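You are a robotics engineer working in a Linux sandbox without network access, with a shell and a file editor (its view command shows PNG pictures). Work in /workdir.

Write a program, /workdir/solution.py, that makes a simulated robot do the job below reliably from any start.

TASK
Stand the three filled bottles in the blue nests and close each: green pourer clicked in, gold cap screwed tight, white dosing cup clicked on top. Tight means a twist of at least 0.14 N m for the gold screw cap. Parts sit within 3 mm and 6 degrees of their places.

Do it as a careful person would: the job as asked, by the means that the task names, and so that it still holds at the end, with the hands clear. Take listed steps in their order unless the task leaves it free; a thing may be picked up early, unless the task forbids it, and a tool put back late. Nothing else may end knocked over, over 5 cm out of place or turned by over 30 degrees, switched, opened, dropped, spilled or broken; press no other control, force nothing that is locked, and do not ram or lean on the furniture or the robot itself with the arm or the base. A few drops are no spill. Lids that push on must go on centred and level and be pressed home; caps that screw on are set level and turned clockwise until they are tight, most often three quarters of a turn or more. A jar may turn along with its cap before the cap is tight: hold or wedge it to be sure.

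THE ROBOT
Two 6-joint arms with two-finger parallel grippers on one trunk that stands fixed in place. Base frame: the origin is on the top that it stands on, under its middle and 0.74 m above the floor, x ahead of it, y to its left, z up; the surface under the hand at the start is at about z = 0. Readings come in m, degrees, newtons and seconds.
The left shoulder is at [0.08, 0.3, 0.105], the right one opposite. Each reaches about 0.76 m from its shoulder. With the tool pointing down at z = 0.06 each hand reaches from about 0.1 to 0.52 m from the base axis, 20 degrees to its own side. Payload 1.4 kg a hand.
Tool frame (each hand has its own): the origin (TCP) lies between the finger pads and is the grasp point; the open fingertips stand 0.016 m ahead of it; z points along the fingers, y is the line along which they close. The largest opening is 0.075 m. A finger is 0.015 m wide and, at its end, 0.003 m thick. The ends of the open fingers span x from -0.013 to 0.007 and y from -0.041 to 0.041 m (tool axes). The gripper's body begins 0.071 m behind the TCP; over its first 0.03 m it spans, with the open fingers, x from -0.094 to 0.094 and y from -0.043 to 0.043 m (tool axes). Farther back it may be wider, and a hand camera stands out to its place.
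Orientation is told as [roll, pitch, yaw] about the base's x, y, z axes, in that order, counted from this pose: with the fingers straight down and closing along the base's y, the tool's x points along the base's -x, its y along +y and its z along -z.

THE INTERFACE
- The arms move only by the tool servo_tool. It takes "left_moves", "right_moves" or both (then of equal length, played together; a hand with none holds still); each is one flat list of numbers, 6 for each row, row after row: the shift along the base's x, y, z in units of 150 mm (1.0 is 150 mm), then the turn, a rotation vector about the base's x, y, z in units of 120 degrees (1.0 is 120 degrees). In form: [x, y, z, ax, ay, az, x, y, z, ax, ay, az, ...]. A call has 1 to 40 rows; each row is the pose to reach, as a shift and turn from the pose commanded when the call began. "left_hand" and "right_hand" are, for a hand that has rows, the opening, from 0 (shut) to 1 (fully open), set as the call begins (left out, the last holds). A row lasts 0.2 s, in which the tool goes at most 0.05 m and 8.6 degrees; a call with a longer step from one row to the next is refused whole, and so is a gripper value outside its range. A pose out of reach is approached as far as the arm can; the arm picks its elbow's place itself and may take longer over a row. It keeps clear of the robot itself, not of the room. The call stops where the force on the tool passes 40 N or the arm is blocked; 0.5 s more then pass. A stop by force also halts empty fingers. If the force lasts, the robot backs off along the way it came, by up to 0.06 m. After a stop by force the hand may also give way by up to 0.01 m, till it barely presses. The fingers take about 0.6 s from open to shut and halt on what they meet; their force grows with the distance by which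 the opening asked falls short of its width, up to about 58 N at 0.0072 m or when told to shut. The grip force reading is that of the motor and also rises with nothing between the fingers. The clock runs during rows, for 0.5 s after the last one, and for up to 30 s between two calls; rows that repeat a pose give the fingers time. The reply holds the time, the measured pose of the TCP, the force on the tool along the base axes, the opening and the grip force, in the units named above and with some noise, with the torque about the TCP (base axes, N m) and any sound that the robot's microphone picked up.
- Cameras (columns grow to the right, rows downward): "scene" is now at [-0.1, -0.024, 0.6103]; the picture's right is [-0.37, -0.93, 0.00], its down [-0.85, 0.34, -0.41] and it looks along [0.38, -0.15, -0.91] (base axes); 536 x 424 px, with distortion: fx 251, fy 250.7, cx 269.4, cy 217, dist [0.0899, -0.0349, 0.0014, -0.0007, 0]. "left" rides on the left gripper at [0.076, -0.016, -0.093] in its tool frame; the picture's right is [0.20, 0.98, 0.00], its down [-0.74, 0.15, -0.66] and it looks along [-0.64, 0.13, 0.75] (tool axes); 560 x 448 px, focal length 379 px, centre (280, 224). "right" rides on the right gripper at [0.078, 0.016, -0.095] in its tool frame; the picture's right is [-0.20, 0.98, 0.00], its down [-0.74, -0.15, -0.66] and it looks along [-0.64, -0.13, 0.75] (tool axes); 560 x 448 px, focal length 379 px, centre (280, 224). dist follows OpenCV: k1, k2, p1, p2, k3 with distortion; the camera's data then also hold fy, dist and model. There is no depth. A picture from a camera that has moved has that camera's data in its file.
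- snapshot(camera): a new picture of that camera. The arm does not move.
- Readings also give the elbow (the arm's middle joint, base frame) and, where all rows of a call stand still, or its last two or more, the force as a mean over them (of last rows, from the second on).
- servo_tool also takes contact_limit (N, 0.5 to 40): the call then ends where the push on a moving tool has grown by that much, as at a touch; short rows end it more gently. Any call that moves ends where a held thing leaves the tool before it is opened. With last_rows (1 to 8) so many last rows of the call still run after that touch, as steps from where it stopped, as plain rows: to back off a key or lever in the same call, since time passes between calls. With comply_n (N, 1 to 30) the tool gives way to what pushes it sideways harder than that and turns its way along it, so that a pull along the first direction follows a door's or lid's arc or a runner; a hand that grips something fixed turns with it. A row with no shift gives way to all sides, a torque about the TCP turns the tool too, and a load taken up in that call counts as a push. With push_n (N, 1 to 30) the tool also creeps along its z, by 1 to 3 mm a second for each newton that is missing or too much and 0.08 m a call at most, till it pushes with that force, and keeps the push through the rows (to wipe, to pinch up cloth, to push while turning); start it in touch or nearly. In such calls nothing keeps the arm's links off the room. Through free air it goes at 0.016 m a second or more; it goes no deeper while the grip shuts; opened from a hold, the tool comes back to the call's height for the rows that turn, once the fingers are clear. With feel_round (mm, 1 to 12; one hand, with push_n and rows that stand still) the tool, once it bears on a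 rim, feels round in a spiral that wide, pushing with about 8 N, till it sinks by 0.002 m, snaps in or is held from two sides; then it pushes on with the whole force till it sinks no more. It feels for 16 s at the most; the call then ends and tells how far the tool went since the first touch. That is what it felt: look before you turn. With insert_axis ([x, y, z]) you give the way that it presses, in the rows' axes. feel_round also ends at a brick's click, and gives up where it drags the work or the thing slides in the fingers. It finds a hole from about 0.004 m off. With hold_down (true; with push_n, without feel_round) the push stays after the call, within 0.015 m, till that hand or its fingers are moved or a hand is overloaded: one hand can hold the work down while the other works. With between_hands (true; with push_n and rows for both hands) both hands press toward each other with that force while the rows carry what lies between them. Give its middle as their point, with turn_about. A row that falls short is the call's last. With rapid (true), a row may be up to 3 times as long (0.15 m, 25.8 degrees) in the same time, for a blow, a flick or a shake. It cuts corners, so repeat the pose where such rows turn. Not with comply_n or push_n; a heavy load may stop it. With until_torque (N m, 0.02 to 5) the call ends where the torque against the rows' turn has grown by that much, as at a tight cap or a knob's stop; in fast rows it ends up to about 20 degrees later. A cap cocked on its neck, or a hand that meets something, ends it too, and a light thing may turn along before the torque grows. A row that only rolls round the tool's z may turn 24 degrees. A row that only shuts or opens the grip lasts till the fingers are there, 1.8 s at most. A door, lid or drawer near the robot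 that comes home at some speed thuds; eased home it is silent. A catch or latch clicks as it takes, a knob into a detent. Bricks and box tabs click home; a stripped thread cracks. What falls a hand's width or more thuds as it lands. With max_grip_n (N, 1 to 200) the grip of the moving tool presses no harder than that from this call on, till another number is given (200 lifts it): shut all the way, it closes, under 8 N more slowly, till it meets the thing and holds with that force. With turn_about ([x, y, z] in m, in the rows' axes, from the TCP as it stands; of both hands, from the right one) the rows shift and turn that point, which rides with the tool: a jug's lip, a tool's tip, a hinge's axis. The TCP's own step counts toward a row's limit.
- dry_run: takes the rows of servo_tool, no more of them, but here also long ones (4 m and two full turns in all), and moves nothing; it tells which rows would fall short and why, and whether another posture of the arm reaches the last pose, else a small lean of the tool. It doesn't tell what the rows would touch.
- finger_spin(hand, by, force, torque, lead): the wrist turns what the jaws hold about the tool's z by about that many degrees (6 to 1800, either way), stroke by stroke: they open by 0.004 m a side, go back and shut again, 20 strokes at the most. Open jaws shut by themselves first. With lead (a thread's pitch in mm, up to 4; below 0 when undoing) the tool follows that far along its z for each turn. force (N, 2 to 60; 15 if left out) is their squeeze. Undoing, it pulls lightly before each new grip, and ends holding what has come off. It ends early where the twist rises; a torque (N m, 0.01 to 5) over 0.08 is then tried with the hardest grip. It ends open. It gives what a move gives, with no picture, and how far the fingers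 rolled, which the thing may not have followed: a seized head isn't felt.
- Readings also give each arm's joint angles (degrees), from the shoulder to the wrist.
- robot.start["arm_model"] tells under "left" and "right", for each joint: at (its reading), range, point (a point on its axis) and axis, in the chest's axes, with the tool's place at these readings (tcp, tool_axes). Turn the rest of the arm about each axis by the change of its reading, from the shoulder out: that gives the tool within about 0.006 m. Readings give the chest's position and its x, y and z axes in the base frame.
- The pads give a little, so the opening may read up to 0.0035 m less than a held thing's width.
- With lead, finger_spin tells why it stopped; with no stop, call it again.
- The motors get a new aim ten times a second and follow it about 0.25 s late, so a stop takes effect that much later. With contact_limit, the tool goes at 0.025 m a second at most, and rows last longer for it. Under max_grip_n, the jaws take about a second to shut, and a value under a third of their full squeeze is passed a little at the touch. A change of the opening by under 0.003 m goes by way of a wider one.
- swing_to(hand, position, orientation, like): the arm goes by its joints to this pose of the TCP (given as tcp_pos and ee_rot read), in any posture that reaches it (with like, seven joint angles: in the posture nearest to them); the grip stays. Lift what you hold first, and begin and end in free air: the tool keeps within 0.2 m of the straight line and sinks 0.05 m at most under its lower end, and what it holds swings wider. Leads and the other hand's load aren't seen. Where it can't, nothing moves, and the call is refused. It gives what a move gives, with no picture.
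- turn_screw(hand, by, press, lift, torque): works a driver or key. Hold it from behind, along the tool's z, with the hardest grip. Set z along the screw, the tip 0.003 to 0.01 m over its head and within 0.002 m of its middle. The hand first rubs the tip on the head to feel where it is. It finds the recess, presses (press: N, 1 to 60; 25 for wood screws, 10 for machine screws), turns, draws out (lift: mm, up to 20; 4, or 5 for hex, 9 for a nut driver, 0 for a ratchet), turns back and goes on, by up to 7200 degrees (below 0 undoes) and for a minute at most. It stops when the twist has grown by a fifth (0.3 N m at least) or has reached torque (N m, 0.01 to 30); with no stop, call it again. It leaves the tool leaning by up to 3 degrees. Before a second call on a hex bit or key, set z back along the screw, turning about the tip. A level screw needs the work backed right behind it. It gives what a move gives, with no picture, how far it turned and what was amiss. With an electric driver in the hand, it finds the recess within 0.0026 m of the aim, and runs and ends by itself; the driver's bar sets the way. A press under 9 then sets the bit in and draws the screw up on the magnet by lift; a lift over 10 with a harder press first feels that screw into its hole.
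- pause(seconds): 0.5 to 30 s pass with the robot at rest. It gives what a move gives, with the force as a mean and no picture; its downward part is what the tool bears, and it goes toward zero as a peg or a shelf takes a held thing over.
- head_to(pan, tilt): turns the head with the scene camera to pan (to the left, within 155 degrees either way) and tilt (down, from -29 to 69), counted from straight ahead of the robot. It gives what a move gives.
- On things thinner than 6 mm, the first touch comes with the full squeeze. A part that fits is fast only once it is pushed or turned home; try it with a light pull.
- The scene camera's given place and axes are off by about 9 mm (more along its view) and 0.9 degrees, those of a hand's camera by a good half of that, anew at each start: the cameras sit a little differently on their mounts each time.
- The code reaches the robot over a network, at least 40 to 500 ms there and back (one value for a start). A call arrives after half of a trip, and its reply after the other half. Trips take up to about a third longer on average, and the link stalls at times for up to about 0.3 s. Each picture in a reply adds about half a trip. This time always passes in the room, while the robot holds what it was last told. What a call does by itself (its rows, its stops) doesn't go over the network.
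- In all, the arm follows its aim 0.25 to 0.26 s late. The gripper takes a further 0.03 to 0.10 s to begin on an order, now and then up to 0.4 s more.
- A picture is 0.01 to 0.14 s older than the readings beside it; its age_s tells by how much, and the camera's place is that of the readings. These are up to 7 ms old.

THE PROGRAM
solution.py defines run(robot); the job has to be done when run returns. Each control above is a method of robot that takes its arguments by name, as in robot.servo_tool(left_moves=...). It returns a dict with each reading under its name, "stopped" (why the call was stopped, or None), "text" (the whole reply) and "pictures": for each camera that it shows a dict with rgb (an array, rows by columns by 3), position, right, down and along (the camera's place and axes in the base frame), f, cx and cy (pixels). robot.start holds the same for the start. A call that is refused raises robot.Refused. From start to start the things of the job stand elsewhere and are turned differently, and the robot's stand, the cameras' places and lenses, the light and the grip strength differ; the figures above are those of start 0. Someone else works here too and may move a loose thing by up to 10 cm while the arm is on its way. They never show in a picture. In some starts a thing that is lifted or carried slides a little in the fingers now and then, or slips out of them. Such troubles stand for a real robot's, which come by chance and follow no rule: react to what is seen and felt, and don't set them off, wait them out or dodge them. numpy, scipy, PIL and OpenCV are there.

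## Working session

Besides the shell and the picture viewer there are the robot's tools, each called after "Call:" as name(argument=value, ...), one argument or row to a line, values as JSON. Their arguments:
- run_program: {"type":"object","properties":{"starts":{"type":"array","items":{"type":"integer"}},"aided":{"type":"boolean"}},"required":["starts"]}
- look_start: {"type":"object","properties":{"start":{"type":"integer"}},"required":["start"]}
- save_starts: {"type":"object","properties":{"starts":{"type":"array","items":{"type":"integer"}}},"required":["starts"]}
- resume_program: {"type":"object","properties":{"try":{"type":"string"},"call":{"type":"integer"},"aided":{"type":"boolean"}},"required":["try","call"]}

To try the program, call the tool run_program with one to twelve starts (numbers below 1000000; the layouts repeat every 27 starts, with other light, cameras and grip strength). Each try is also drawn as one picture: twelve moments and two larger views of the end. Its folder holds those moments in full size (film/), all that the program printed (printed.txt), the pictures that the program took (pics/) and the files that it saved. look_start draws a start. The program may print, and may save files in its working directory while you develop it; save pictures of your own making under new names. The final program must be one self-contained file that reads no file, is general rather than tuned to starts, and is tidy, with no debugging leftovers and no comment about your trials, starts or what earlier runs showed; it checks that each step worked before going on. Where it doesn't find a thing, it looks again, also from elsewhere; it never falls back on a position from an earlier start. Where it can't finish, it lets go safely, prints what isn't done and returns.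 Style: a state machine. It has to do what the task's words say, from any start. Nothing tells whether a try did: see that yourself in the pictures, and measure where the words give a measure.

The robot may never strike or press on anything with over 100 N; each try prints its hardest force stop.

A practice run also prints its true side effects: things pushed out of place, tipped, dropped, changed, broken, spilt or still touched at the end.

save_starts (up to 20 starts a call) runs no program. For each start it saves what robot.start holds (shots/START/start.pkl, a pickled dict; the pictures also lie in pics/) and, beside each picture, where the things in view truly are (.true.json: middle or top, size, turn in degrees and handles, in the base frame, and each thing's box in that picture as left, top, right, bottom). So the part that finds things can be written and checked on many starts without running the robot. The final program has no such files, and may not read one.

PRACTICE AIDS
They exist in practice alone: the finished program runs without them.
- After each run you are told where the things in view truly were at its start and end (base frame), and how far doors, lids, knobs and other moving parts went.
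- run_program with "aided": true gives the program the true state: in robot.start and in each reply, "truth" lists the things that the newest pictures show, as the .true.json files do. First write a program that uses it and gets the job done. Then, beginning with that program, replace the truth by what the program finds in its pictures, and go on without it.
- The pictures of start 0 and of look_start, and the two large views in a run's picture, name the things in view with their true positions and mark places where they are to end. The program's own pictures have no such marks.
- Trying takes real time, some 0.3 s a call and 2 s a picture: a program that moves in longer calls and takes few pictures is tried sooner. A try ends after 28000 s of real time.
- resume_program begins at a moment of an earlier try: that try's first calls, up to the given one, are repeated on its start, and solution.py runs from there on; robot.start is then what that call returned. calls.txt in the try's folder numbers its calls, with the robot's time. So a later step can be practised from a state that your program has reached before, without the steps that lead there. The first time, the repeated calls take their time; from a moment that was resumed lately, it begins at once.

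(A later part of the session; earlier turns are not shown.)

Call:
run_program(
  starts=[129,131,132,157,150,136,140,143,146,151,160,137],
  aided=true,
)

```text
start 129: the program ran to its end; ended at 3503 s after 2633 calls; force stops 0; side effects: none; picture: runs/040_start129/film.png
truly, at the start (base frame, m): filled amber bottle middle [0.13, -0.014, 0.047], turned -76.0 degrees; filled amber bottle middle [0.202, 0.132, 0.047], turned -162.0 degrees; filled amber bottle middle [0.074, 0.07, 0.047], turned -56.0 degrees; green pourer middle [0.122, -0.441, 0.013], turned 164.0 degrees; gold screw cap middle [0.185, -0.46, 0.016], turned 164.0 degrees; green pourer middle [0.103, -0.504, 0.013], turned 164.0 degrees; gold screw cap middle [0.166, -0.523, 0.016], turned 164.0 degrees; white dosing cup middle [0.23, -0.542, 0.017], turned 164.0 degrees; green pourer middle [0.084, -0.568, 0.013], turned 164.0 degrees; gold screw cap middle [0.148, -0.586, 0.016], turned 164.0 degrees; white dosing cup middle [0.211, -0.605, 0.017], turned 164.0 degrees; grey closure tray middle [0.166, -0.523, 0.006], turned -106.0 degrees
truly, at the end (base frame, m): filled amber bottle middle [0.195, -0.1, 0.055], turned 167.0 degrees; filled amber bottle middle [0.195, -0.2, 0.055], turned -123.0 degrees; gold screw cap middle [0.195, -0.301, 0.101], turned 6.0 degrees; white dosing cup middle [0.248, -0.479, 0.017], turned 164.0 degrees; green pourer middle [0.195, -0.2, 0.101], turned -102.0 degrees; gold screw cap middle [0.167, -0.525, 0.018], turned -30.0 degrees; white dosing cup middle [0.23, -0.542, 0.017], turned 164.0 degrees; green pourer middle [0.195, -0.1, 0.101], turned -74.0 degrees; gold screw cap middle [0.312, -0.361, 0.014], turned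 105.0 degrees; white dosing cup middle [0.211, -0.605, 0.017], turned 164.0 degrees; grey closure tray middle [0.166, -0.523, 0.006], turned -106.0 degrees; leaflet middle [0.451, -0.251, 0.133], turned -79.0 degrees
tighten: stopped in row 15 (right hand): the held thing left the tool; the commanded pose is now the measured one
insert: a pose is out of reach
pick: the screw cap isn't properly in the fingers
insert: a pose is out of reach
insert: a pose is out of reach
insert: a pose is out of reach
tighten: stopped in row 22 (right hand): the held thing left the tool; the commanded pose is now the measured one
Not done: nest 1 lacks its screw cap, dosing cup; nest 2 lacks its screw cap, dosing cup; nest 3 lacks its screw cap, dosing cup
call 2431 heard: thud

start 131: the program ran to its end; ended at 2529 s after 1929 calls; force stops 0; side effects: none; picture: runs/040_start131/film.png
truly, at the start (base frame, m): filled amber bottle middle [0.287, 0.018, 0.047], turned -96.0 degrees; filled amber bottle middle [0.206, 0.016, 0.047], turned -154.0 degrees; filled amber bottle middle [0.055, 0.072, 0.047], turned -80.0 degrees; green pourer middle [0.077, -0.469, 0.013], turned -164.0 degrees; gold screw cap middle [0.141, -0.45, 0.016], turned -164.0 degrees; white dosing cup middle [0.204, -0.432, 0.017], turned -164.0 degrees; green pourer middle [0.096, -0.532, 0.013], turned -164.0 degrees; gold screw cap middle [0.159, -0.513, 0.016], turned -164.0 degrees; white dosing cup middle [0.222, -0.495, 0.017], turned -164.0 degrees; green pourer middle [0.114, -0.595, 0.013], turned -164.0 degrees; gold screw cap middle [0.177, -0.577, 0.016], turned -164.0 degrees; white dosing cup middle [0.241, -0.558, 0.017], turned -164.0 degrees; grey closure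 tray middle [0.159, -0.513, 0.006], turned -74.0 degrees; leaflet middle [0.466, -0.12, 0.133], turned -82.0 degrees
truly, at the end (base frame, m): filled amber bottle middle [0.195, -0.1, 0.055], turned -83.0 degrees; filled amber bottle middle [0.195, -0.3, 0.055], turned 179.0 degrees; filled amber bottle middle [0.195, -0.2, 0.055], turned -141.0 degrees; white dosing cup middle [0.195, -0.3, 0.103], turned -138.0 degrees; gold screw cap middle [0.232, -0.317, 0.022], turned 73.0 degrees; white dosing cup middle [0.222, -0.495, 0.017], turned -164.0 degrees; green pourer middle [0.195, -0.1, 0.101], turned -46.0 degrees; gold screw cap middle [0.195, -0.2, 0.101], turned 68.0 degrees; white dosing cup middle [0.241, -0.558, 0.017], turned -164.0 degrees; grey closure tray middle [0.159, -0.513, 0.006], turned -74.0 degrees
tighten: stopped in row 9 (right hand): the held thing left the tool; the commanded pose is now the measured one
tighten: stopped in row 10 (right hand): the held thing left the tool; the commanded pose is now the measured one
Not done: nest 1 lacks its screw cap, dosing cup; nest 3 lacks its screw cap, dosing cup

start 132: the program ran to its end; ended at 1275 s after 805 calls; force stops 0; side effects: none; picture: runs/040_start132/film.png
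truly, at the start (base frame, m): filled amber bottle middle [0.265, -0.006, 0.047], turned -44.0 degrees; filled amber bottle middle [0.228, 0.162, 0.047], turned -122.0 degrees; green pourer middle [0.052, -0.457, 0.013], turned 173.0 degrees; gold screw cap middle [0.118, -0.465, 0.016], turned 173.0 degrees; white dosing cup middle [0.183, -0.473, 0.017], turned 173.0 degrees; green pourer middle [0.044, -0.522, 0.013], turned 173.0 degrees; gold screw cap middle [0.11, -0.53, 0.016], turned 173.0 degrees; white dosing cup middle [0.175, -0.538, 0.017], turned 173.0 degrees; green pourer middle [0.036, -0.588, 0.013], turned 173.0 degrees; gold screw cap middle [0.102, -0.596, 0.016], turned 173.0 degrees; white dosing cup middle [0.168, -0.604, 0.017], turned 173.0 degrees; leaflet middle [0.464, -0.217, 0.133], turned -79.0 degrees; grey closure tray middle [0.11, -0.53, 0.006], turned -97.0 degrees
truly, at the end (base frame, m): filled amber bottle middle [0.194, -0.1, 0.055], turned -136.0 degrees; filled amber bottle middle [0.195, -0.2, 0.055], turned -129.0 degrees; white dosing cup middle [0.195, -0.3, 0.103], turned -145.0 degrees; white dosing cup middle [0.195, -0.2, 0.103], turned -97.0 degrees; white dosing cup middle [0.194, -0.1, 0.103], turned -72.0 degrees; grey closure tray middle [0.11, -0.53, 0.006], turned -97.0 degrees; leaflet middle [0.464, -0.217, 0.133], turned -79.0 degrees
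All three bottles stand closed in their nests.

start 157: the program ran to its end; ended at 1122 s after 782 calls; force stops 0; side effects: none; picture: runs/040_start157/film.png
truly, at the start (base frame, m): filled amber bottle middle [0.277, 0.053, 0.047], turned -94.0 degrees; filled amber bottle middle [0.282, 0.15, 0.047], turned -92.0 degrees; filled amber bottle middle [0.151, -0.012, 0.047], turned -48.0 degrees; green pourer middle [0.075, -0.445, 0.013], turned -170.0 degrees; gold screw cap middle [0.14, -0.434, 0.016], turned -170.0 degrees; white dosing cup middle [0.205, -0.422, 0.017], turned -170.0 degrees; green pourer middle [0.087, -0.51, 0.013], turned -170.0 degrees; gold screw cap middle [0.152, -0.499, 0.016], turned -170.0 degrees; white dosing cup middle [0.216, -0.487, 0.017], turned -170.0 degrees; green pourer middle [0.098, -0.575, 0.013], turned -170.0 degrees; gold screw cap middle [0.163, -0.564, 0.016], turned -170.0 degrees; white dosing cup middle [0.228, -0.552, 0.017], turned -170.0 degrees; grey closure tray middle [0.152, -0.499, 0.006], turned -80.0 degrees
truly, at the end (base frame, m): filled amber bottle middle [0.195, -0.2, 0.055], turned -138.0 degrees; filled amber bottle middle [0.194, -0.1, 0.055], turned -91.0 degrees; white dosing cup middle [0.195, -0.2, 0.103], turned -101.0 degrees; white dosing cup middle [0.194, -0.1, 0.103], turned -74.0 degrees; grey closure tray middle [0.152, -0.499, 0.006], turned -80.0 degrees; leaflet middle [0.46, -0.21, 0.133], turned -84.0 degrees
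All three bottles stand closed in their nests.

start 150: the program ran to its end; ended at 1234 s after 894 calls; force stops 0; side effects: none; picture: runs/040_start150/film.png
truly, at the start (base frame, m): filled amber bottle middle [0.162, -0.018, 0.047], turned -84.0 degrees; filled amber bottle middle [0.047, 0.116, 0.047], turned -105.0 degrees; filled amber bottle middle [-0.055, -0.099, 0.047], turned -59.0 degrees; green pourer middle [0.119, -0.526, 0.013], turned 171.0 degrees; gold screw cap middle [0.184, -0.535, 0.016], turned 171.0 degrees; white dosing cup middle [0.249, -0.545, 0.017], turned 171.0 degrees; green pourer middle [0.109, -0.591, 0.013], turned 171.0 degrees; gold screw cap middle [0.174, -0.601, 0.016], turned 171.0 degrees; white dosing cup middle [0.239, -0.611, 0.017], turned 171.0 degrees; green pourer middle [0.099, -0.656, 0.013], turned 171.0 degrees; gold screw cap middle [0.164, -0.666, 0.016], turned 171.0 degrees; white dosing cup middle [0.23, -0.676, 0.017], turned 171.0 degrees; grey closure tray middle [0.174, -0.601, 0.006], turned -99.0 degrees
truly, at the end (base frame, m): filled amber bottle middle [0.146, -0.35, 0.055], turned 134.0 degrees; filled amber bottle middle [0.145, -0.25, 0.055], turned -90.0 degrees; filled amber bottle middle [0.145, -0.151, 0.055], turned -114.0 degrees; white dosing cup middle [0.146, -0.35, 0.103], turned 179.0 degrees; white dosing cup middle [0.145, -0.25, 0.103], turned -108.0 degrees; white dosing cup middle [0.145, -0.151, 0.103], turned -75.0 degrees; grey closure tray middle [0.174, -0.601, 0.006], turned -99.0 degrees; leaflet middle [0.412, -0.16, 0.133], turned -100.0 degrees
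approach: a pose is out of reach
All three bottles stand closed in their nests.

start 136: the program ran to its end; ended at 1355 s after 893 calls; force stops 0; side effects: none; picture: runs/040_start136/film.png
truly, at the start (base frame, m): filled amber bottle middle [0.29, 0.414, 0.047], turned -71.0 degrees; filled amber bottle middle [0.059, 0.435, 0.047], turned -105.0 degrees; filled amber bottle middle [0.135, 0.42, 0.047], turned -114.0 degrees; green pourer middle [0.129, -0.052, 0.013], turned -168.0 degrees; gold screw cap middle [0.194, -0.039, 0.016], turned -168.0 degrees; white dosing cup middle [0.258, -0.025, 0.017], turned -168.0 degrees; green pourer middle [0.142, -0.117, 0.013], turned -168.0 degrees; gold screw cap middle [0.207, -0.103, 0.016], turned -168.0 degrees; white dosing cup middle [0.272, -0.09, 0.017], turned -168.0 degrees; green pourer middle [0.156, -0.181, 0.013], turned -168.0 degrees; gold screw cap middle [0.22, -0.168, 0.016], turned -168.0 degrees; white dosing cup middle [0.285, -0.155, 0.017], turned -168.0 degrees; leaflet middle [0.492, 0.105, 0.133], turned -94.0 degrees; grey closure tray middle [0.207, -0.103, 0.006], turned -78.0 degrees
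truly, at the end (base frame, m): filled amber bottle middle [0.194, 0.099, 0.055], turned -135.0 degrees; filled amber bottle middle [0.194, 0.2, 0.055], turned 151.0 degrees; filled amber bottle middle [0.195, 0.299, 0.055], turned -92.0 degrees; white dosing cup middle [0.195, 0.299, 0.103], turned -92.0 degrees; white dosing cup middle [0.194, 0.2, 0.103], turned -129.0 degrees; gold screw cap middle [0.194, 0.099, 0.101], turned 142.0 degrees; white dosing cup middle [0.285, -0.155, 0.017], turned -168.0 degrees; syrup bottle middle [0.145, -0.855, 0.048], turned -10.0 degrees; syrup bottle middle [0.22, -0.855, 0.048], turned -175.0 degrees; syrup bottle middle [0.145, -0.93, 0.048], turned -80.0 degrees; syrup bottle middle [0.22, -0.93, 0.048], turned -115.0 degrees
pick: stopped in row 11 (left hand): the held thing left the tool; the commanded pose is now the measured one
recover: the bottle has left the hand
tighten: stopped in row 11 (left hand): the held thing left the tool; the commanded pose is now the measured one
Not done: nest 1 lacks its screw cap, dosing cup

start 140: the program ran to its end; ended at 1165 s after 713 calls; force stops 0; side effects: none; picture: runs/040_start140/film.png
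truly, at the start (base frame, m): filled amber bottle middle [0.207, -0.051, 0.047], turned -91.0 degrees; filled amber bottle middle [0.178, 0.099, 0.047], turned -124.0 degrees; filled amber bottle middle [0.051, -0.076, 0.047], turned -91.0 degrees; green pourer middle [0.059, -0.508, 0.013], turned 169.0 degrees; gold screw cap middle [0.124, -0.52, 0.016], turned 169.0 degrees; white dosing cup middle [0.189, -0.533, 0.017], turned 169.0 degrees; green pourer middle [0.047, -0.573, 0.013], turned 169.0 degrees; gold screw cap middle [0.111, -0.585, 0.016], turned 169.0 degrees; white dosing cup middle [0.176, -0.597, 0.017], turned 169.0 degrees; green pourer middle [0.034, -0.637, 0.013], turned 169.0 degrees; gold screw cap middle [0.099, -0.65, 0.016], turned 169.0 degrees; white dosing cup middle [0.164, -0.662, 0.017], turned 169.0 degrees; leaflet middle [0.407, -0.288, 0.133], turned -92.0 degrees; grey closure tray middle [0.111, -0.585, 0.006], turned -101.0 degrees
truly, at the end (base frame, m): filled amber bottle middle [0.195, -0.349, 0.055], turned 154.0 degrees; filled amber bottle middle [0.195, -0.25, 0.055], turned 166.0 degrees; filled amber bottle middle [0.194, -0.15, 0.055], turned -69.0 degrees; white dosing cup middle [0.195, -0.349, 0.103], turned -166.0 degrees; white dosing cup middle [0.195, -0.25, 0.103], turned -120.0 degrees; white dosing cup middle [0.194, -0.15, 0.103], turned -87.0 degrees; grey closure tray middle [0.111, -0.585, 0.006], turned -101.0 degrees; leaflet middle [0.407, -0.288, 0.133], turned -92.0 degrees
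All three bottles stand closed in their nests.

start 143: the program ran to its end; ended at 2276 s after 1698 calls; force stops 0; side effects: none; picture: runs/040_start143/film.png
truly, at the start (base frame, m): filled amber bottle middle [0.025, -0.504, 0.047], turned 75.0 degrees; filled amber bottle middle [0.275, -0.607, 0.047], turned 89.0 degrees; filled amber bottle middle [0.349, -0.472, 0.047], turned 103.0 degrees; green pourer middle [0.267, -0.049, 0.013], turned -28.0 degrees; gold screw cap middle [0.209, -0.018, 0.016], turned -28.0 degrees; white dosing cup middle [0.15, 0.013, 0.017], turned -28.0 degrees; green pourer middle [0.298, 0.009, 0.013], turned -28.0 degrees; gold screw cap middle [0.24, 0.04, 0.016], turned -28.0 degrees; white dosing cup middle [0.182, 0.071, 0.017], turned -28.0 degrees; green pourer middle [0.329, 0.067, 0.013], turned -28.0 degrees; gold screw cap middle [0.271, 0.099, 0.016], turned -28.0 degrees; white dosing cup middle [0.213, 0.13, 0.017], turned -28.0 degrees; grey closure tray middle [0.24, 0.04, 0.006], turned 62.0 degrees
truly, at the end (base frame, m): filled amber bottle middle [0.155, -0.25, 0.055], turned 19.0 degrees; filled amber bottle middle [0.155, -0.15, 0.055], turned -173.0 degrees; filled amber bottle middle [0.155, -0.349, 0.055], turned 91.0 degrees; white dosing cup middle [0.155, -0.25, 0.103], turned -91.0 degrees; gold screw cap middle [0.252, -0.34, 0.014], turned 104.0 degrees; white dosing cup middle [0.182, 0.071, 0.017], turned -28.0 degrees; green pourer middle [0.155, -0.15, 0.101], turned -9.0 degrees; gold screw cap middle [0.155, -0.349, 0.101], turned 71.0 degrees; white dosing cup middle [0.213, 0.13, 0.017], turned -28.0 degrees; syrup bottle middle [0.13, 0.805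, 0.048], turned 5.0 degrees; syrup bottle middle [0.205, 0.805, 0.048], turned 170.0 degrees; syrup bottle middle [0.28, 0.805, 0.048], turned 30.0 degrees; syrup bottle middle [0.13, 0.88, 0.048], turned 65.0 degrees; syrup bottle middle [0.205, 0.88, 0.048], turned 100.0 degrees; syrup bottle middle [0.28, 0.88, 0.048], turned 125.0 degrees; leaflet middle [-0.148, -0.253, 0.133], turned 91.0 degrees
tighten: stopped in row 6 (right hand): the held thing left the tool; the commanded pose is now the measured one
insert: a pose is out of reach
tighten: a pose is out of reach
tighten: stopped in row 5 (right hand): the held thing left the tool; the commanded pose is now the measured one
Not done: nest 1 lacks its screw cap, dosing cup; nest 2 lacks its screw cap, dosing cup
call 1659 heard: thud

start 146: the program ran to its end; ended at 3459 s after 2864 calls; force stops 0; side effects: cl bottle2 broken; picture: runs/040_start146/film.png
truly, at the start (base frame, m): filled amber bottle middle [0.214, -0.068, 0.047], turned -89.0 degrees; filled amber bottle middle [0.103, 0.063, 0.047], turned -96.0 degrees; filled amber bottle middle [0.008, -0.093, 0.047], turned -78.0 degrees; green pourer middle [0.086, -0.507, 0.013], turned 150.0 degrees; gold screw cap middle [0.143, -0.54, 0.016], turned 150.0 degrees; green pourer middle [0.053, -0.564, 0.013], turned 150.0 degrees; gold screw cap middle [0.11, -0.597, 0.016], turned 150.0 degrees; white dosing cup middle [0.167, -0.63, 0.017], turned 150.0 degrees; green pourer middle [0.02, -0.621, 0.013], turned 150.0 degrees; gold screw cap middle [0.077, -0.654, 0.016], turned 150.0 degrees; white dosing cup middle [0.135, -0.687, 0.017], turned 150.0 degrees; leaflet middle [0.439, -0.183, 0.133], turned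 -106.0 degrees; grey closure tray middle [0.11, -0.597, 0.006], turned -120.0 degrees
truly, at the end (base frame, m): filled amber bottle middle [0.194, -0.25, 0.055], turned -160.0 degrees; filled amber bottle middle [0.195, -0.351, 0.055], turned 131.0 degrees; white dosing cup middle [0.194, -0.25, 0.103], turned -124.0 degrees; green pourer middle [0.195, -0.351, 0.101], turned -155.0 degrees; gold screw cap middle [0.104, -0.581, 0.018], turned -121.0 degrees; white dosing cup middle [0.167, -0.63, 0.017], turned 150.0 degrees; green pourer middle [0.02, -0.621, 0.013], turned 150.0 degrees; gold screw cap middle [0.275, -0.109, 0.012], turned 172.0 degrees; white dosing cup middle [0.134, -0.687, 0.017], turned 150.0 degrees; grey closure tray middle [0.11, -0.597, 0.006], turned -120.0 degrees; leaflet middle [0.439, -0.183, 0.133], turned -106.0 degrees
search: a pose is out of reach
recover: a pose is out of reach
recover: a pose is out of reach
tighten: stopped in row 6 (right hand): the held thing left the tool; the commanded pose is now the measured one
insert: a pose is out of reach
insert: a pose is out of reach
insert: a pose is out of reach
insert: a pose is out of reach
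insert: a pose is out of reach
insert: a pose is out of reach
insert: a pose is out of reach
Not done: nest 1 lacks its bottle, pourer, screw cap, dosing cup; nest 3 lacks its screw cap, dosing cup
call 204 heard: crash

start 151: the program ran to its end; ended at 3512 s after 3044 calls; force stops 0; side effects: none; picture: runs/040_start151/film.png
truly, at the start (base frame, m): filled amber bottle middle [0.15, 0.018, 0.047], turned 132.0 degrees; filled amber bottle middle [0.046, -0.093, 0.047], turned 41.0 degrees; filled amber bottle middle [0.33, 0.002, 0.047], turned 99.0 degrees; green pourer middle [0.292, 0.544, 0.013], turned 16.0 degrees; gold screw cap middle [0.228, 0.526, 0.016], turned 16.0 degrees; white dosing cup middle [0.164, 0.508, 0.017], turned 16.0 degrees; green pourer middle [0.274, 0.607, 0.013], turned 16.0 degrees; gold screw cap middle [0.21, 0.59, 0.016], turned 16.0 degrees; white dosing cup middle [0.147, 0.572, 0.017], turned 16.0 degrees; green pourer middle [0.256, 0.671, 0.013], turned 16.0 degrees; gold screw cap middle [0.193, 0.653, 0.016], turned 16.0 degrees; white dosing cup middle [0.129, 0.636, 0.017], turned 16.0 degrees; grey closure tray middle [0.21, 0.59, 0.006], turned 106.0 degrees
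truly, at the end (base frame, m): filled amber bottle middle [0.155, 0.35, 0.055], turned -78.0 degrees; filled amber bottle middle [0.156, 0.15, 0.055], turned 135.0 degrees; filled amber bottle middle [0.155, 0.25, 0.055], turned 135.0 degrees; white dosing cup middle [0.155, 0.35, 0.103], turned -3.0 degrees; white dosing cup middle [0.155, 0.25, 0.103], turned -72.0 degrees; green pourer middle [0.156, 0.15, 0.101], turned -92.0 degrees; gold screw cap middle [0.096, 0.321, 0.016], turned 145.0 degrees; white dosing cup middle [0.129, 0.636, 0.017], turned 16.0 degrees; grey closure tray middle [0.21, 0.59, 0.006], turned 106.0 degrees; leaflet middle [-0.144, 0.338, 0.133], turned 98.0 degrees; blue keeper plate middle [0.075, -0.88, 0.02], turned 94.0 degrees
tighten: stopped in row 7 (left hand): the held thing left the tool; the commanded pose is now the measured one
insert: a pose is out of reach
insert: a pose is out of reach
insert: a pose is out of reach
insert: a pose is out of reach
insert: a pose is out of reach
Not done: nest 2 lacks its screw cap, dosing cup

start 160: the program ran to its end; ended at 1235 s after 790 calls; force stops 0; side effects: none; picture: runs/040_start160/film.png
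truly, at the start (base frame, m): filled amber bottle middle [0.02, -0.474, 0.047], turned 102.0 degrees; filled amber bottle middle [0.116, -0.537, 0.047], turned 68.0 degrees; filled amber bottle middle [0.291, -0.412, 0.047], turned 106.0 degrees; green pourer middle [0.246, -0.048, 0.013], turned -16.0 degrees; gold screw cap middle [0.182, -0.029, 0.016], turned -16.0 degrees; white dosing cup middle [0.119, -0.011, 0.017], turned -16.0 degrees; green pourer middle [0.264, 0.016, 0.013], turned -16.0 degrees; gold screw cap middle [0.201, 0.034, 0.016], turned -16.0 degrees; white dosing cup middle [0.137, 0.052, 0.017], turned -16.0 degrees; green pourer middle [0.282, 0.079, 0.013], turned -16.0 degrees; gold screw cap middle [0.219, 0.098, 0.016], turned -16.0 degrees; white dosing cup middle [0.155, 0.116, 0.017], turned -16.0 degrees; grey closure tray middle [0.201, 0.034, 0.006], turned 74.0 degrees
truly, at the end (base frame, m): filled amber bottle middle [0.154, -0.15, 0.055], turned -113.0 degrees; filled amber bottle middle [0.156, -0.25, 0.055], turned 154.0 degrees; filled amber bottle middle [0.155, -0.35, 0.055], turned 64.0 degrees; white dosing cup middle [0.155, -0.35, 0.103], turned -147.0 degrees; white dosing cup middle [0.156, -0.25, 0.103], turned -84.0 degrees; white dosing cup middle [0.154, -0.15, 0.103], turned -52.0 degrees; leaflet middle [-0.145, -0.378, 0.133], turned 96.0 degrees
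All three bottles stand closed in their nests.

start 137: the program ran to its end; ended at 1262 s after 760 calls; force stops 0; side effects: none; picture: runs/040_start137/film.png
truly, at the start (base frame, m): filled amber bottle middle [0.204, 0.061, 0.047], turned -53.0 degrees; filled amber bottle middle [0.268, 0.142, 0.047], turned -97.0 degrees; filled amber bottle middle [0.118, -0.03, 0.047], turned -58.0 degrees; green pourer middle [0.038, -0.507, 0.013], turned -161.0 degrees; gold screw cap middle [0.101, -0.486, 0.016], turned -161.0 degrees; white dosing cup middle [0.164, -0.465, 0.017], turned -161.0 degrees; green pourer middle [0.059, -0.57, 0.013], turned -161.0 degrees; gold screw cap middle [0.122, -0.549, 0.016], turned -161.0 degrees; white dosing cup middle [0.185, -0.528, 0.017], turned -161.0 degrees; green pourer middle [0.08, -0.632, 0.013], turned -161.0 degrees; white dosing cup middle [0.205, -0.591, 0.017], turned -161.0 degrees; leaflet middle [0.487, -0.145, 0.133], turned -93.0 degrees; grey closure tray middle [0.122, -0.549, 0.006], turned -71.0 degrees
truly, at the end (base frame, m): filled amber bottle middle [0.195, -0.2, 0.055], turned -93.0 degrees; filled amber bottle middle [0.194, -0.1, 0.055], turned -23.0 degrees; filled amber bottle middle [0.195, -0.3, 0.055], turned -160.0 degrees; white dosing cup middle [0.195, -0.3, 0.103], turned -120.0 degrees; white dosing cup middle [0.195, -0.2, 0.103], turned -83.0 degrees; white dosing cup middle [0.194, -0.1, 0.103], turned -60.0 degrees; grey closure tray middle [0.122, -0.549, 0.006], turned -71.0 degrees
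All three bottles stand closed in their nests.
```

```bash
cd /workdir; python dev/summ.py 040
```

```text
040_start129  B B B(-10) P P P CsssTsTsT[rec][search] Cww^ww^ww^ww^[rec][down][search] C[rec][search] Cww^ww^ww^[rec][down][search] Cww^ww^ww^ww^ww^ww^ww^ww[down][search] Cww^ww^ww^ww^ww^[rec][down][search] Cww^ww^ww^ww^[rec][down][search] Cww^ww^ww^ww^ww^ww^ww^TsTsT[rec][search] turn [540, 0, 0, 0, 0, 0, 0, 17] net clicks 3
     !! tighten: stopped in row 15 (right hand): the held thing left the tool; the commanded pose is now the measured one
     !! insert: a pose is out of reach
     !! pick: the screw cap isn't properly in the fingers
     !! insert: a pose is out of reach
     !! insert: a pose is out of reach
     !! insert: a pose is out of reach
     !! tighten: stopped in row 22 (right hand): the held thing left the tool; the commanded pose is now the measured one
     !! Not done: nest 1 lacks its screw cap, dosing cup; nest 2 lacks its screw cap, dosing cup; nest 3 lacks its screw cap, dosing cup
     !! call 2431 heard: thud
040_start131  B[search] B B P P P Cs4TsTs[rec][search] Cww^ww^ww^ww^ww^ww^ww^ww[down][search] Cww^ww^ww^ww^ww^ww^ww^ww[down][search] Cww^ww^ww^ww^ww^ww^ww^TsTsTs[search] Cs4TsTs[rec][search] D turn [541, 0, 0, 4, 540] net clicks 4
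     !! tighten: stopped in row 9 (right hand): the held thing left the tool; the commanded pose is now the measured one
     !! tighten: stopped in row 10 (right hand): the held thing left the tool; the commanded pose is now the measured one
     !! Not done: nest 1 lacks its screw cap, dosing cup; nest 3 lacks its screw cap, dosing cup
040_start132 [search] B B B(-20) P P P Cs4TsTsTs Cs4TsTsTs Cww^s4TsTsTs D Dww^ D turn [540, 540, 541] net clicks 6
040_start136  B[rec][rec][search] B B B Pw Pw P(-10) CsssTsTsTs CsssTsTsTs CsssTsTsT[rec][search] D Dw turn [539, 540, 539] net clicks 5
     !! pick: stopped in row 11 (left hand): the held thing left the tool; the commanded pose is now the measured one
     !! recover: the bottle has left the hand
     !! tighten: stopped in row 11 (left hand): the held thing left the tool; the commanded pose is now the measured one
     !! Not done: nest 1 lacks its screw cap, dosing cup
040_start137 [search] B B B P P Pw Cs4TsTsTs Cs4TsTsTs Cs4TsTsTs D Dw D turn [540, 539, 541] net clicks 6
040_start140  B B B P P P CsssTsTsTs CsssTsTsTs CsssTsTsTs D D D turn [540, 540, 540] net clicks 6
040_start143  B B B P P P Cs4TsTsT[rec][search] C[rec][down][search] Cww^ww^ww^ww^ww^ww^ww^sssTsTsTs[search] Css[rec]sssTssT[rec][search][search] Dww^ turn [540, 0, 1087, 538] net clicks 4
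     !! tighten: stopped in row 6 (right hand): the held thing left the tool; the commanded pose is now the measured one
     !! insert: a pose is out of reach
     !! tighten: a pose is out of reach
     !! tighten: stopped in row 5 (right hand): the held thing left the tool; the commanded pose is now the measured one
     !! Not done: nest 1 lacks its screw cap, dosing cup; nest 2 lacks its screw cap, dosing cup
     !! call 1659 heard: thud
040_start146 [search] B B B(-30)ww[down][search][rec][rec][rec][search] P Pw CwsssTsTsT[rec] Cww^ww^ww^ww^ww^ww^ww^ww[down][search] Cww^ww^[rec][down][search] Cww^ww^ww^ww^[rec][down][search] Cww^ww^ww^ww^[rec][down][search] C[rec][down][search] Cww^ww^ww^ww^ww^ww^ww^ww[down][search] Cww^[rec][down][search] Cww^ww^ww^ww^ww^ww^ww^ww[down][search] C[rec][down][search] Cww^ww^[rec][down][search] Cww^sssTsTsTs D turn [540, 0, 0, 0, 0, 0, 0, 0, 0, 0, 0, 14] net clicks 3
     !! search: a pose is out of reach
     !! recover: a pose is out of reach
     !! recover: a pose is out of reach
     !! tighten: stopped in row 6 (right hand): the held thing left the tool; the commanded pose is now the measured one
     !! insert: a pose is out of reach
     !! insert: a pose is out of reach
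     !! insert: a pose is out of reach
     !! insert: a pose is out of reach
     !! call 204 heard: crash
040_start150 [search] B B[rec] B(-30) P P P Cws9TsTsTs Cs7TsTsTs CsssTsTsTs Dww^ Dw Dww turn [540, 540, 540] net clicks 6
     !! approach: a pose is out of reach
040_start151  B B B P P P Cws4TsTsT[rec][search] Cww^ww^ww^ww^ww^[rec][down][search] Cww^[rec][down][search] Cww^ww^ww^ww^ww^ww^ww^ww[down][search] Cww^ww^ww^ww^ww^[rec][down][search] Cww^ww^ww^[rec][down][search] Cww^ww^ww^[rec][down][search] Cww^ww^ww^sssTsTsTs[search] Cwws5TsTsTs[search] D D turn [540, 0, 0, 0, 0, 0, 0, 15, 540] net clicks 5
     !! tighten: stopped in row 7 (left hand): the held thing left the tool; the commanded pose is now the measured one
     !! insert: a pose is out of reach
     !! insert: a pose is out of reach
     !! insert: a pose is out of reach
     !! insert: a pose is out of reach
     !! insert: a pose is out of reach
     !! Not done: nest 2 lacks its screw cap, dosing cup
040_start157 [search] B B[search] B(-20) Pw P P Cs4TsTsTs Cs4TsTsTs Cs4TsTsTs D D D turn [540, 539, 540] net clicks 6
040_start160 [search] B B B P[poke] P[poke] P CsssTsTsTs CwsssTsTsTs CsssTsTsTs[search] D D Dw turn [540, 540, 541] net clicks 6
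```

```bash
cd /workdir; for s in 136 151 131; do echo "-- $s"; grep -m1 -B10 -A9 "^!! tighten: stopped" runs/040_start$s/trace.txt | cut -c1-175; done
```

```text
-- 136
 646  1019   turned side 1 yaw -20 Tz 0.06 F[  0.6 -12.5 -19.1] off [  -1.5   11.7 -111.1] op 0.0265 T rel 39 bottle -144 tilt 4 z 0.089
 647  1030   halt ('stopped in row 28 (left hand): the torque grew by the amount asked; the commanded pose is now the measured one',)
 648  1030   turned side 1 yaw -67 Tz 0.00 F[-0.2 -1.2 -2.4] off [  -1.9    7.2 -113.6] op 0.0265 T rel 86 bottle -144 tilt 4 z 0.089
 651  1034   turned side 9 yaw -67 Tz 0.03 F[-0.9 -0.6  0.2] off [  -2.9   -0.4 -112.3] op 0.0425 T rel 87 bottle -145 tilt 0 z 0.089
 655  1041   turned side 1 yaw -67 Tz 0.08 F[  2.  -15.8 -19.5] off [  -3.4   11.4 -111. ] op 0.0263 T rel 87 bottle -145 tilt 4 z 0.089
 656  1043   halt ('stopped in row 5 (left hand): the torque grew by the amount asked; the commanded pose is now the measured one',)
 657  1043   turned side 1 yaw -68 Tz 0.07 F[-0.2 -1.  -2.1] off [  -2.8    6.9 -113.9] op 0.0263 T rel 87 bottle -145 tilt 4 z 0.09
 660  1046   turned side 9 yaw -68 Tz 0.00 F[-0.8  0.9  0. ] off [  -2.5    3.4 -112.2] op 0.0423 T rel 87 bottle -146 tilt 0 z 0.089
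 664  1055   turned side 1 yaw -20 Tz 0.15 F[ -0.2 -14.7 -16.8] off [  -6.5   11.9 -107.5] op 0.0263 T rel 86 bottle -145 tilt 4 z 0.089
 665  1060   halt ('stopped in row 11 (left hand): the held thing left the tool; the commanded pose is now the measured one',)
!! tighten: stopped in row 11 (left hand): the held thing left the tool; the commanded pose is now the measured one
 665  1060 == recover screw cap tcp[225.7 137.   80.4] bottle0 pourer0 cap0 cup3
 668  1065 == choose screw cap tcp[226.6 138.2 147.7] bottle0 pourer0 cap0 cup3
 668  1065 == search screw cap tcp[226.6 138.2 147.7] bottle0 pourer0 cap0 cup3
 820  1235 == choose screw cap tcp[ 14.3 465.2 162.9] bottle0 pourer0 cap0 cup3
 820  1235 == approach dosing cup tcp[ 14.3 465.2 162.9] bottle0 pourer0 cap0 cup3
 826  1248 == pick dosing cup tcp[252.2 -27.6  88.6] bottle0 pourer0 cap0 cup3
 828  1251   grasp m0.95 s1.00 moved [ 0.   0.4 -1.1] in tool [ 0.6  1.7 26. ] op 0.059 yaw 0 pitch 0 r 0.378
 832  1258   gripped m0.94 s0.75 moved [ 0.6  0.1 -0.1] in tool [-0.2  0.6 19.5] op 0.0328 yaw -0 pitch 0 r 0.377
 833  1260 == carry dosing cup tcp[253.  -24.1  86.7] bottle0 pourer0 cap0 cup2
-- 151
 385   531   turned side 1 yaw 46 Tz 0.08 F[  0.9 -11.  -17.1] off [  -4.7   10.6 -112.9] op 0.026 T rel 58 bottle -91 tilt 5 z 0.089
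 386   537   halt ('stopped in row 14 (left hand): the torque grew by the amount asked; the commanded pose is now the measured one',)
 387   537   turned side 1 yaw 26 Tz 0.03 F[ 0.1  0.6 -1.3] off [  -2.8    6.5 -114. ] op 0.026 T rel 75 bottle -93 tilt 4 z 0.089
 390   539   turned side 9 yaw 26 Tz 0.00 F[-0.5  0.5 -0.3] off [  -2.9    1.7 -112.9] op 0.0422 T rel 75 bottle -94 tilt 0 z 0.089
 394   545   turned side 1 yaw 26 Tz 0.20 F[  1.3 -14.4 -21.6] off [  -4.1   11.2 -111.6] op 0.0262 T rel 75 bottle -93 tilt 5 z 0.089
 395   547   halt ('stopped in row 5 (left hand): the torque grew by the amount asked; the commanded pose is now the measured one',)
 396   547   turned side 1 yaw 25 Tz 0.06 F[ 1.  -1.1 -0.1] off [  -2.1    7.3 -114.9] op 0.0264 T rel 75 bottle -93 tilt 4 z 0.09
 399   549   turned side 9 yaw 25 Tz -0.02 F[-0.9  0.5 -0.4] off [  -3.2    1.4 -112.3] op 0.0424 T rel 75 bottle -94 tilt 0 z 0.089
 403   555   turned side 1 yaw 46 Tz 0.21 F[  1.2 -13.3 -19.6] off [  -8.5   11.3 -110.5] op 0.0264 T rel 75 bottle -93 tilt 5 z 0.088
 404   558   halt ('stopped in row 7 (left hand): the held thing left the tool; the commanded pose is now the measured one',)
!! tighten: stopped in row 7 (left hand): the held thing left the tool; the commanded pose is now the measured one
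 404   558 == recover screw cap tcp[143.4 391.2  96.8] bottle0 pourer0 cap2 cup3
 407   563 == choose screw cap tcp[143.5 392.7 150.6] bottle0 pourer0 cap2 cup3
 407   563 == search screw cap tcp[143.5 392.7 150.6] bottle0 pourer0 cap2 cup3
 559   709 == approach screw cap tcp[ 15.3 134.5 162.7] bottle0 pourer0 cap2 cup4
 565   722 == pick screw cap tcp[207.  587.4  87.5] bottle0 pourer0 cap2 cup4
 567   724   grasp m0.91 s1.00 moved [-0.3 -0.3 -0.9] in tool [ 2.   0.1 24.7] op 0.0528 yaw -0 pitch 0 r 0.325
 570   728   gripped m0.91 s0.56 moved [ 0.4 -0.1  0.2] in tool [ 0.8 -0.7 22.4] op 0.0263 yaw -0 pitch 0 r 0.324
 571   730 == carry screw cap tcp[206.9 589.8  90.2] bottle0 pourer0 cap1 cup4
 575   737 == insert screw cap tcp[152.1 350.7 142.8] bottle0 pourer0 cap1 cup4
-- 131
 385   564   turned side 1 yaw -37 Tz 0.08 F[  0.5 -14.3 -19.2] off [  -7.2   12.6 -112.2] op 0.0264 T rel 111 bottle 180 tilt 6 z 0.089
 388   569   turned side 9 yaw -37 Tz -0.03 F[-0.2  0.2  0.2] off [  -4.9   -0.  -113.5] op 0.0423 T rel 112 bottle 180 tilt 0 z 0.089
 392   578   turned side 1 yaw 38 Tz 0.08 F[ -0.  -10.7 -17.6] off [  -2.9   10.7 -112.6] op 0.0271 T rel 112 bottle 180 tilt 5 z 0.089
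 393   586   halt ('stopped in row 17 (right hand): the torque grew by the amount asked; the commanded pose is now the measured one',)
 394   586   turned side 1 yaw 9 Tz 0.05 F[ 0.3 -0.7 -0.6] off [  -0.5    6.8 -114.6] op 0.0271 T rel 139 bottle -180 tilt 4 z 0.09
 397   589   turned side 9 yaw 9 Tz 0.01 F[-0.8  0.3 -0.2] off [  -3.8    2.5 -111.8] op 0.0422 T rel 139 bottle -180 tilt 0 z 0.089
 401   595   turned side 1 yaw 9 Tz 0.07 F[  1.  -12.4 -20.9] off [  -6.    11.5 -111.9] op 0.0271 T rel 140 bottle 180 tilt 6 z 0.088
 402   598   halt ('stopped in row 9 (right hand): the torque grew by the amount asked; the commanded pose is now the measured one',)
 403   598   turned side 1 yaw 3 Tz 0.06 F[ 0.3 -0.4  0.9] off [  -2.7    6.6 -114. ] op 0.0273 T rel 144 bottle -179 tilt 5 z 0.09
 406   602   turned side 9 yaw 3 Tz -0.02 F[-1.3  0.1 -0.1] off [  -4.8    3.2 -111.4] op 0.0431 T rel 144 bottle 180 tilt 0 z 0.089
!! tighten: stopped in row 9 (right hand): the held thing left the tool; the commanded pose is now the measured one
 409   609 == recover screw cap tcp[ 189.8 -258.6   94.2] bottle0 pourer0 cap2 cup3
 412   614 == choose screw cap tcp[ 189.7 -257.9  149. ] bottle0 pourer0 cap2 cup3
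 412   614 == search screw cap tcp[ 189.7 -257.9  149. ] bottle0 pourer0 cap2 cup3
 564   782 == approach screw cap tcp[  16.1 -133.3  162.7] bottle0 pourer0 cap2 cup5
 569   794 == pick screw cap tcp[ 167.2 -515.3   86.9] bottle0 pourer0 cap2 cup5
 571   796   grasp m0.98 s1.00 moved [-0.7  0.1 -0.8] in tool [ 0.9  0.2 25.6] op 0.0529 yaw 30 pitch 0 r 0.240
 575   802   gripped m1.00 s0.51 moved [-0.1 -0.4  0.4] in tool [-0.4 -0.2 20.4] op 0.0263 yaw 30 pitch 0 r 0.239
 576   804 == carry screw cap tcp[ 167.9 -513.2   89.6] bottle0 pourer0 cap1 cup5
 579   811 == insert screw cap tcp[ 205.4 -298.5  142.8] bottle0 pourer0 cap1 cup5
```

```bash
cd /workdir; awk '$1>=120 && $1<=215 || /^!!/' runs/040_start146/trace.txt | grep -v "target" | head -60 | cut -c1-200
```

```text
 120   175   align m0.98 err [-0.1  0.3 -0.6] held [-1.2 -0.4 55.7] ax[ 1.2 -0.3] yaw -15 r 0.131 z 34.8 T[amber [0.193, -0.348, 0.082] yaw131 tilt1 z0.035]
 121   177   lower 27.5 foot 28.0 off[-1.1 -0.6] F[-0.3  0.3 -0.6] snaps 0
 122   178   lower 23.0 foot 23.7 off[-0.9 -0.2] F[ 1.3  0.4 -1. ] snaps 0
 123   179   lower 18.5 foot 19.5 off[-0.8 -0.2] F[ 0.6  0.1 -1. ] snaps 0
 124   180   lower 14.0 foot 14.3 off[-1.  -0.1] F[0.4 1.1 0.3] snaps 0
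 125   182   lower 9.5 foot 9.8 off[-1.  -0.2] F[-0.4 -0.6 -0.9] snaps 0
 126   183   lower 7.0 foot 7.5 off[-1.2 -0.4] F[ 0.6  0.1 -0.6] snaps 0
 127   184   pressed 2.0 foot 7.8 off[-0.8 -0.8] F[ 1.3 -0.3  2.4] snaps 0
 128   185   pressed 2.0 foot 7.8 off[-0.8 -0.8] F[ 1.8 -0.4  2.9] snaps 0
 129   186   pressed 0.0 foot 8.0 off[-0.2 -0.5] F[ 0.8 -0.2 -1.5] snaps 0
 130   187 == inspect bottle tcp[ 178.9 -355.7   63.2] bottle1 pourer3 cap3 cup3
 132   189   mounted m1.00 [0.5 0.5 9.8] own [ 1.9 -1.1  6.5] T[amber [0.195, -0.35, 0.055] yaw131 tilt0 z0.008]
 132   189 == choose bottle tcp[ 177.7 -355.2  128.9] bottle1 pourer3 cap3 cup3
 132   189 == approach bottle tcp[ 177.7 -355.2  128.9] bottle1 pourer3 cap3 cup3
 143   200 == pick bottle tcp[ -3.  -92.4 125.1] bottle1 pourer3 cap3 cup3
 145   203   grasp m0.85 s1.00 moved [ 1.2 -1.5  2.2] in tool [26.6 -0.2 42.4] op 0.0599 yaw 0 pitch -30 r 0.218
 149   208   gripped m0.73 s0.85 moved [ 0.5 -0.2  0.1] in tool [23.8 -1.4 44.3] op 0.034 yaw 0 pitch -30 r 0.214
 150   211 == carry bottle tcp[ -2.7 -99.6 137.3] bottle0 pourer3 cap3 cup3
 155   223 == insert bottle tcp[ 176.3 -158.6  114.2] bottle0 pourer3 cap3 cup3
 156   223   align m0.60 err [13.1 -1.  26.8] held [15.5 -1.  48. ] ax[-24.5  -0. ] yaw -16 r 0.183 z 64.3 T[amber [0.187, -0.153, 0.112] yaw-151 tilt2 z0.064]
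 161   232   align m0.80 err [-2.9  0.   2. ] held [20.  -0.9 45.3] ax[-26.1  -0.2] yaw -16 r 0.183 z 34.8 T[amber [0.188, -0.154, 0.082] yaw-151 tilt3 z0.034]
 165   240   align m0.66 err [-12.6  -0.4   3.8] held [41.3  1.2 33.6] ax[-36.5  -1.4] yaw -15 r 0.186 z 34.9 T[amber [0.192, -0.152, 0.081] yaw-151 tilt1 z0.034]
 170   249   align m0.51 err [-2.4 -1.3  1.2] held [49.   2.4 23.3] ax[-45.1  -2.4] yaw -14 r 0.199 z 37.2 T[amber [0.202, -0.144, 0.084] yaw-151 tilt12 z0.035]
 173   258   lower 27.5 foot 30.9 off[-3.6  2.2] F[ 0.  -1.1  0.3] snaps 0
 174   259   lower 23.0 foot 30.6 off[-6.8  3.9] F[ 0.1 -0.1  1.1] snaps 0
 176   265   wiggled 23.0 foot 29.7 off[-5.2  2.2] F[ 0.2 -0.7 -2.1] snaps 0
 177   267   lower 18.5 foot 29.4 off[-9.9  5.2] F[-0.5  0.   2.5] snaps 0
 179   272   wiggled 18.5 foot 29.8 off[-5.2  3.1] F[ 0.8 -0.6 -1.4] snaps 0
 194   324 == set_down bottle tcp[ 192.9 -148.2   96.9] bottle0 pourer3 cap3 cup3
 206   358 == choose bottle tcp[-101.5   39.2  118.5] bottle0 pourer3 cap3 cup3
 206   358 == search bottle tcp[-101.5   39.2  118.5] bottle0 pourer3 cap3 cup3
!! search: a pose is out of reach
 209   361 == recover bottle tcp[-102.5   27.1  120.3] bottle0 pourer3 cap3 cup3
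!! recover: a pose is out of reach
 212   364 == recover bottle tcp[-104.3   30.4  128.3] bottle0 pourer3 cap3 cup3
!! recover: a pose is out of reach
 215   368 == recover bottle tcp[-107.2   31.9  134.4] bottle0 pourer3 cap3 cup3
!! tighten: stopped in row 6 (right hand): the held thing left the tool; the commanded pose is now the measured one
!! insert: a pose is out of reach
!! insert: a pose is out of reach
!! insert: a pose is out of reach
!! insert: a pose is out of reach
!! insert: a pose is out of reach
!! insert: a pose is out of reach
!! insert: a pose is out of reach
!! Not done: nest 1 lacks its bottle, pourer, screw cap, dosing cup; nest 3 lacks its screw cap, dosing cup
!! call 204 heard: crash
```

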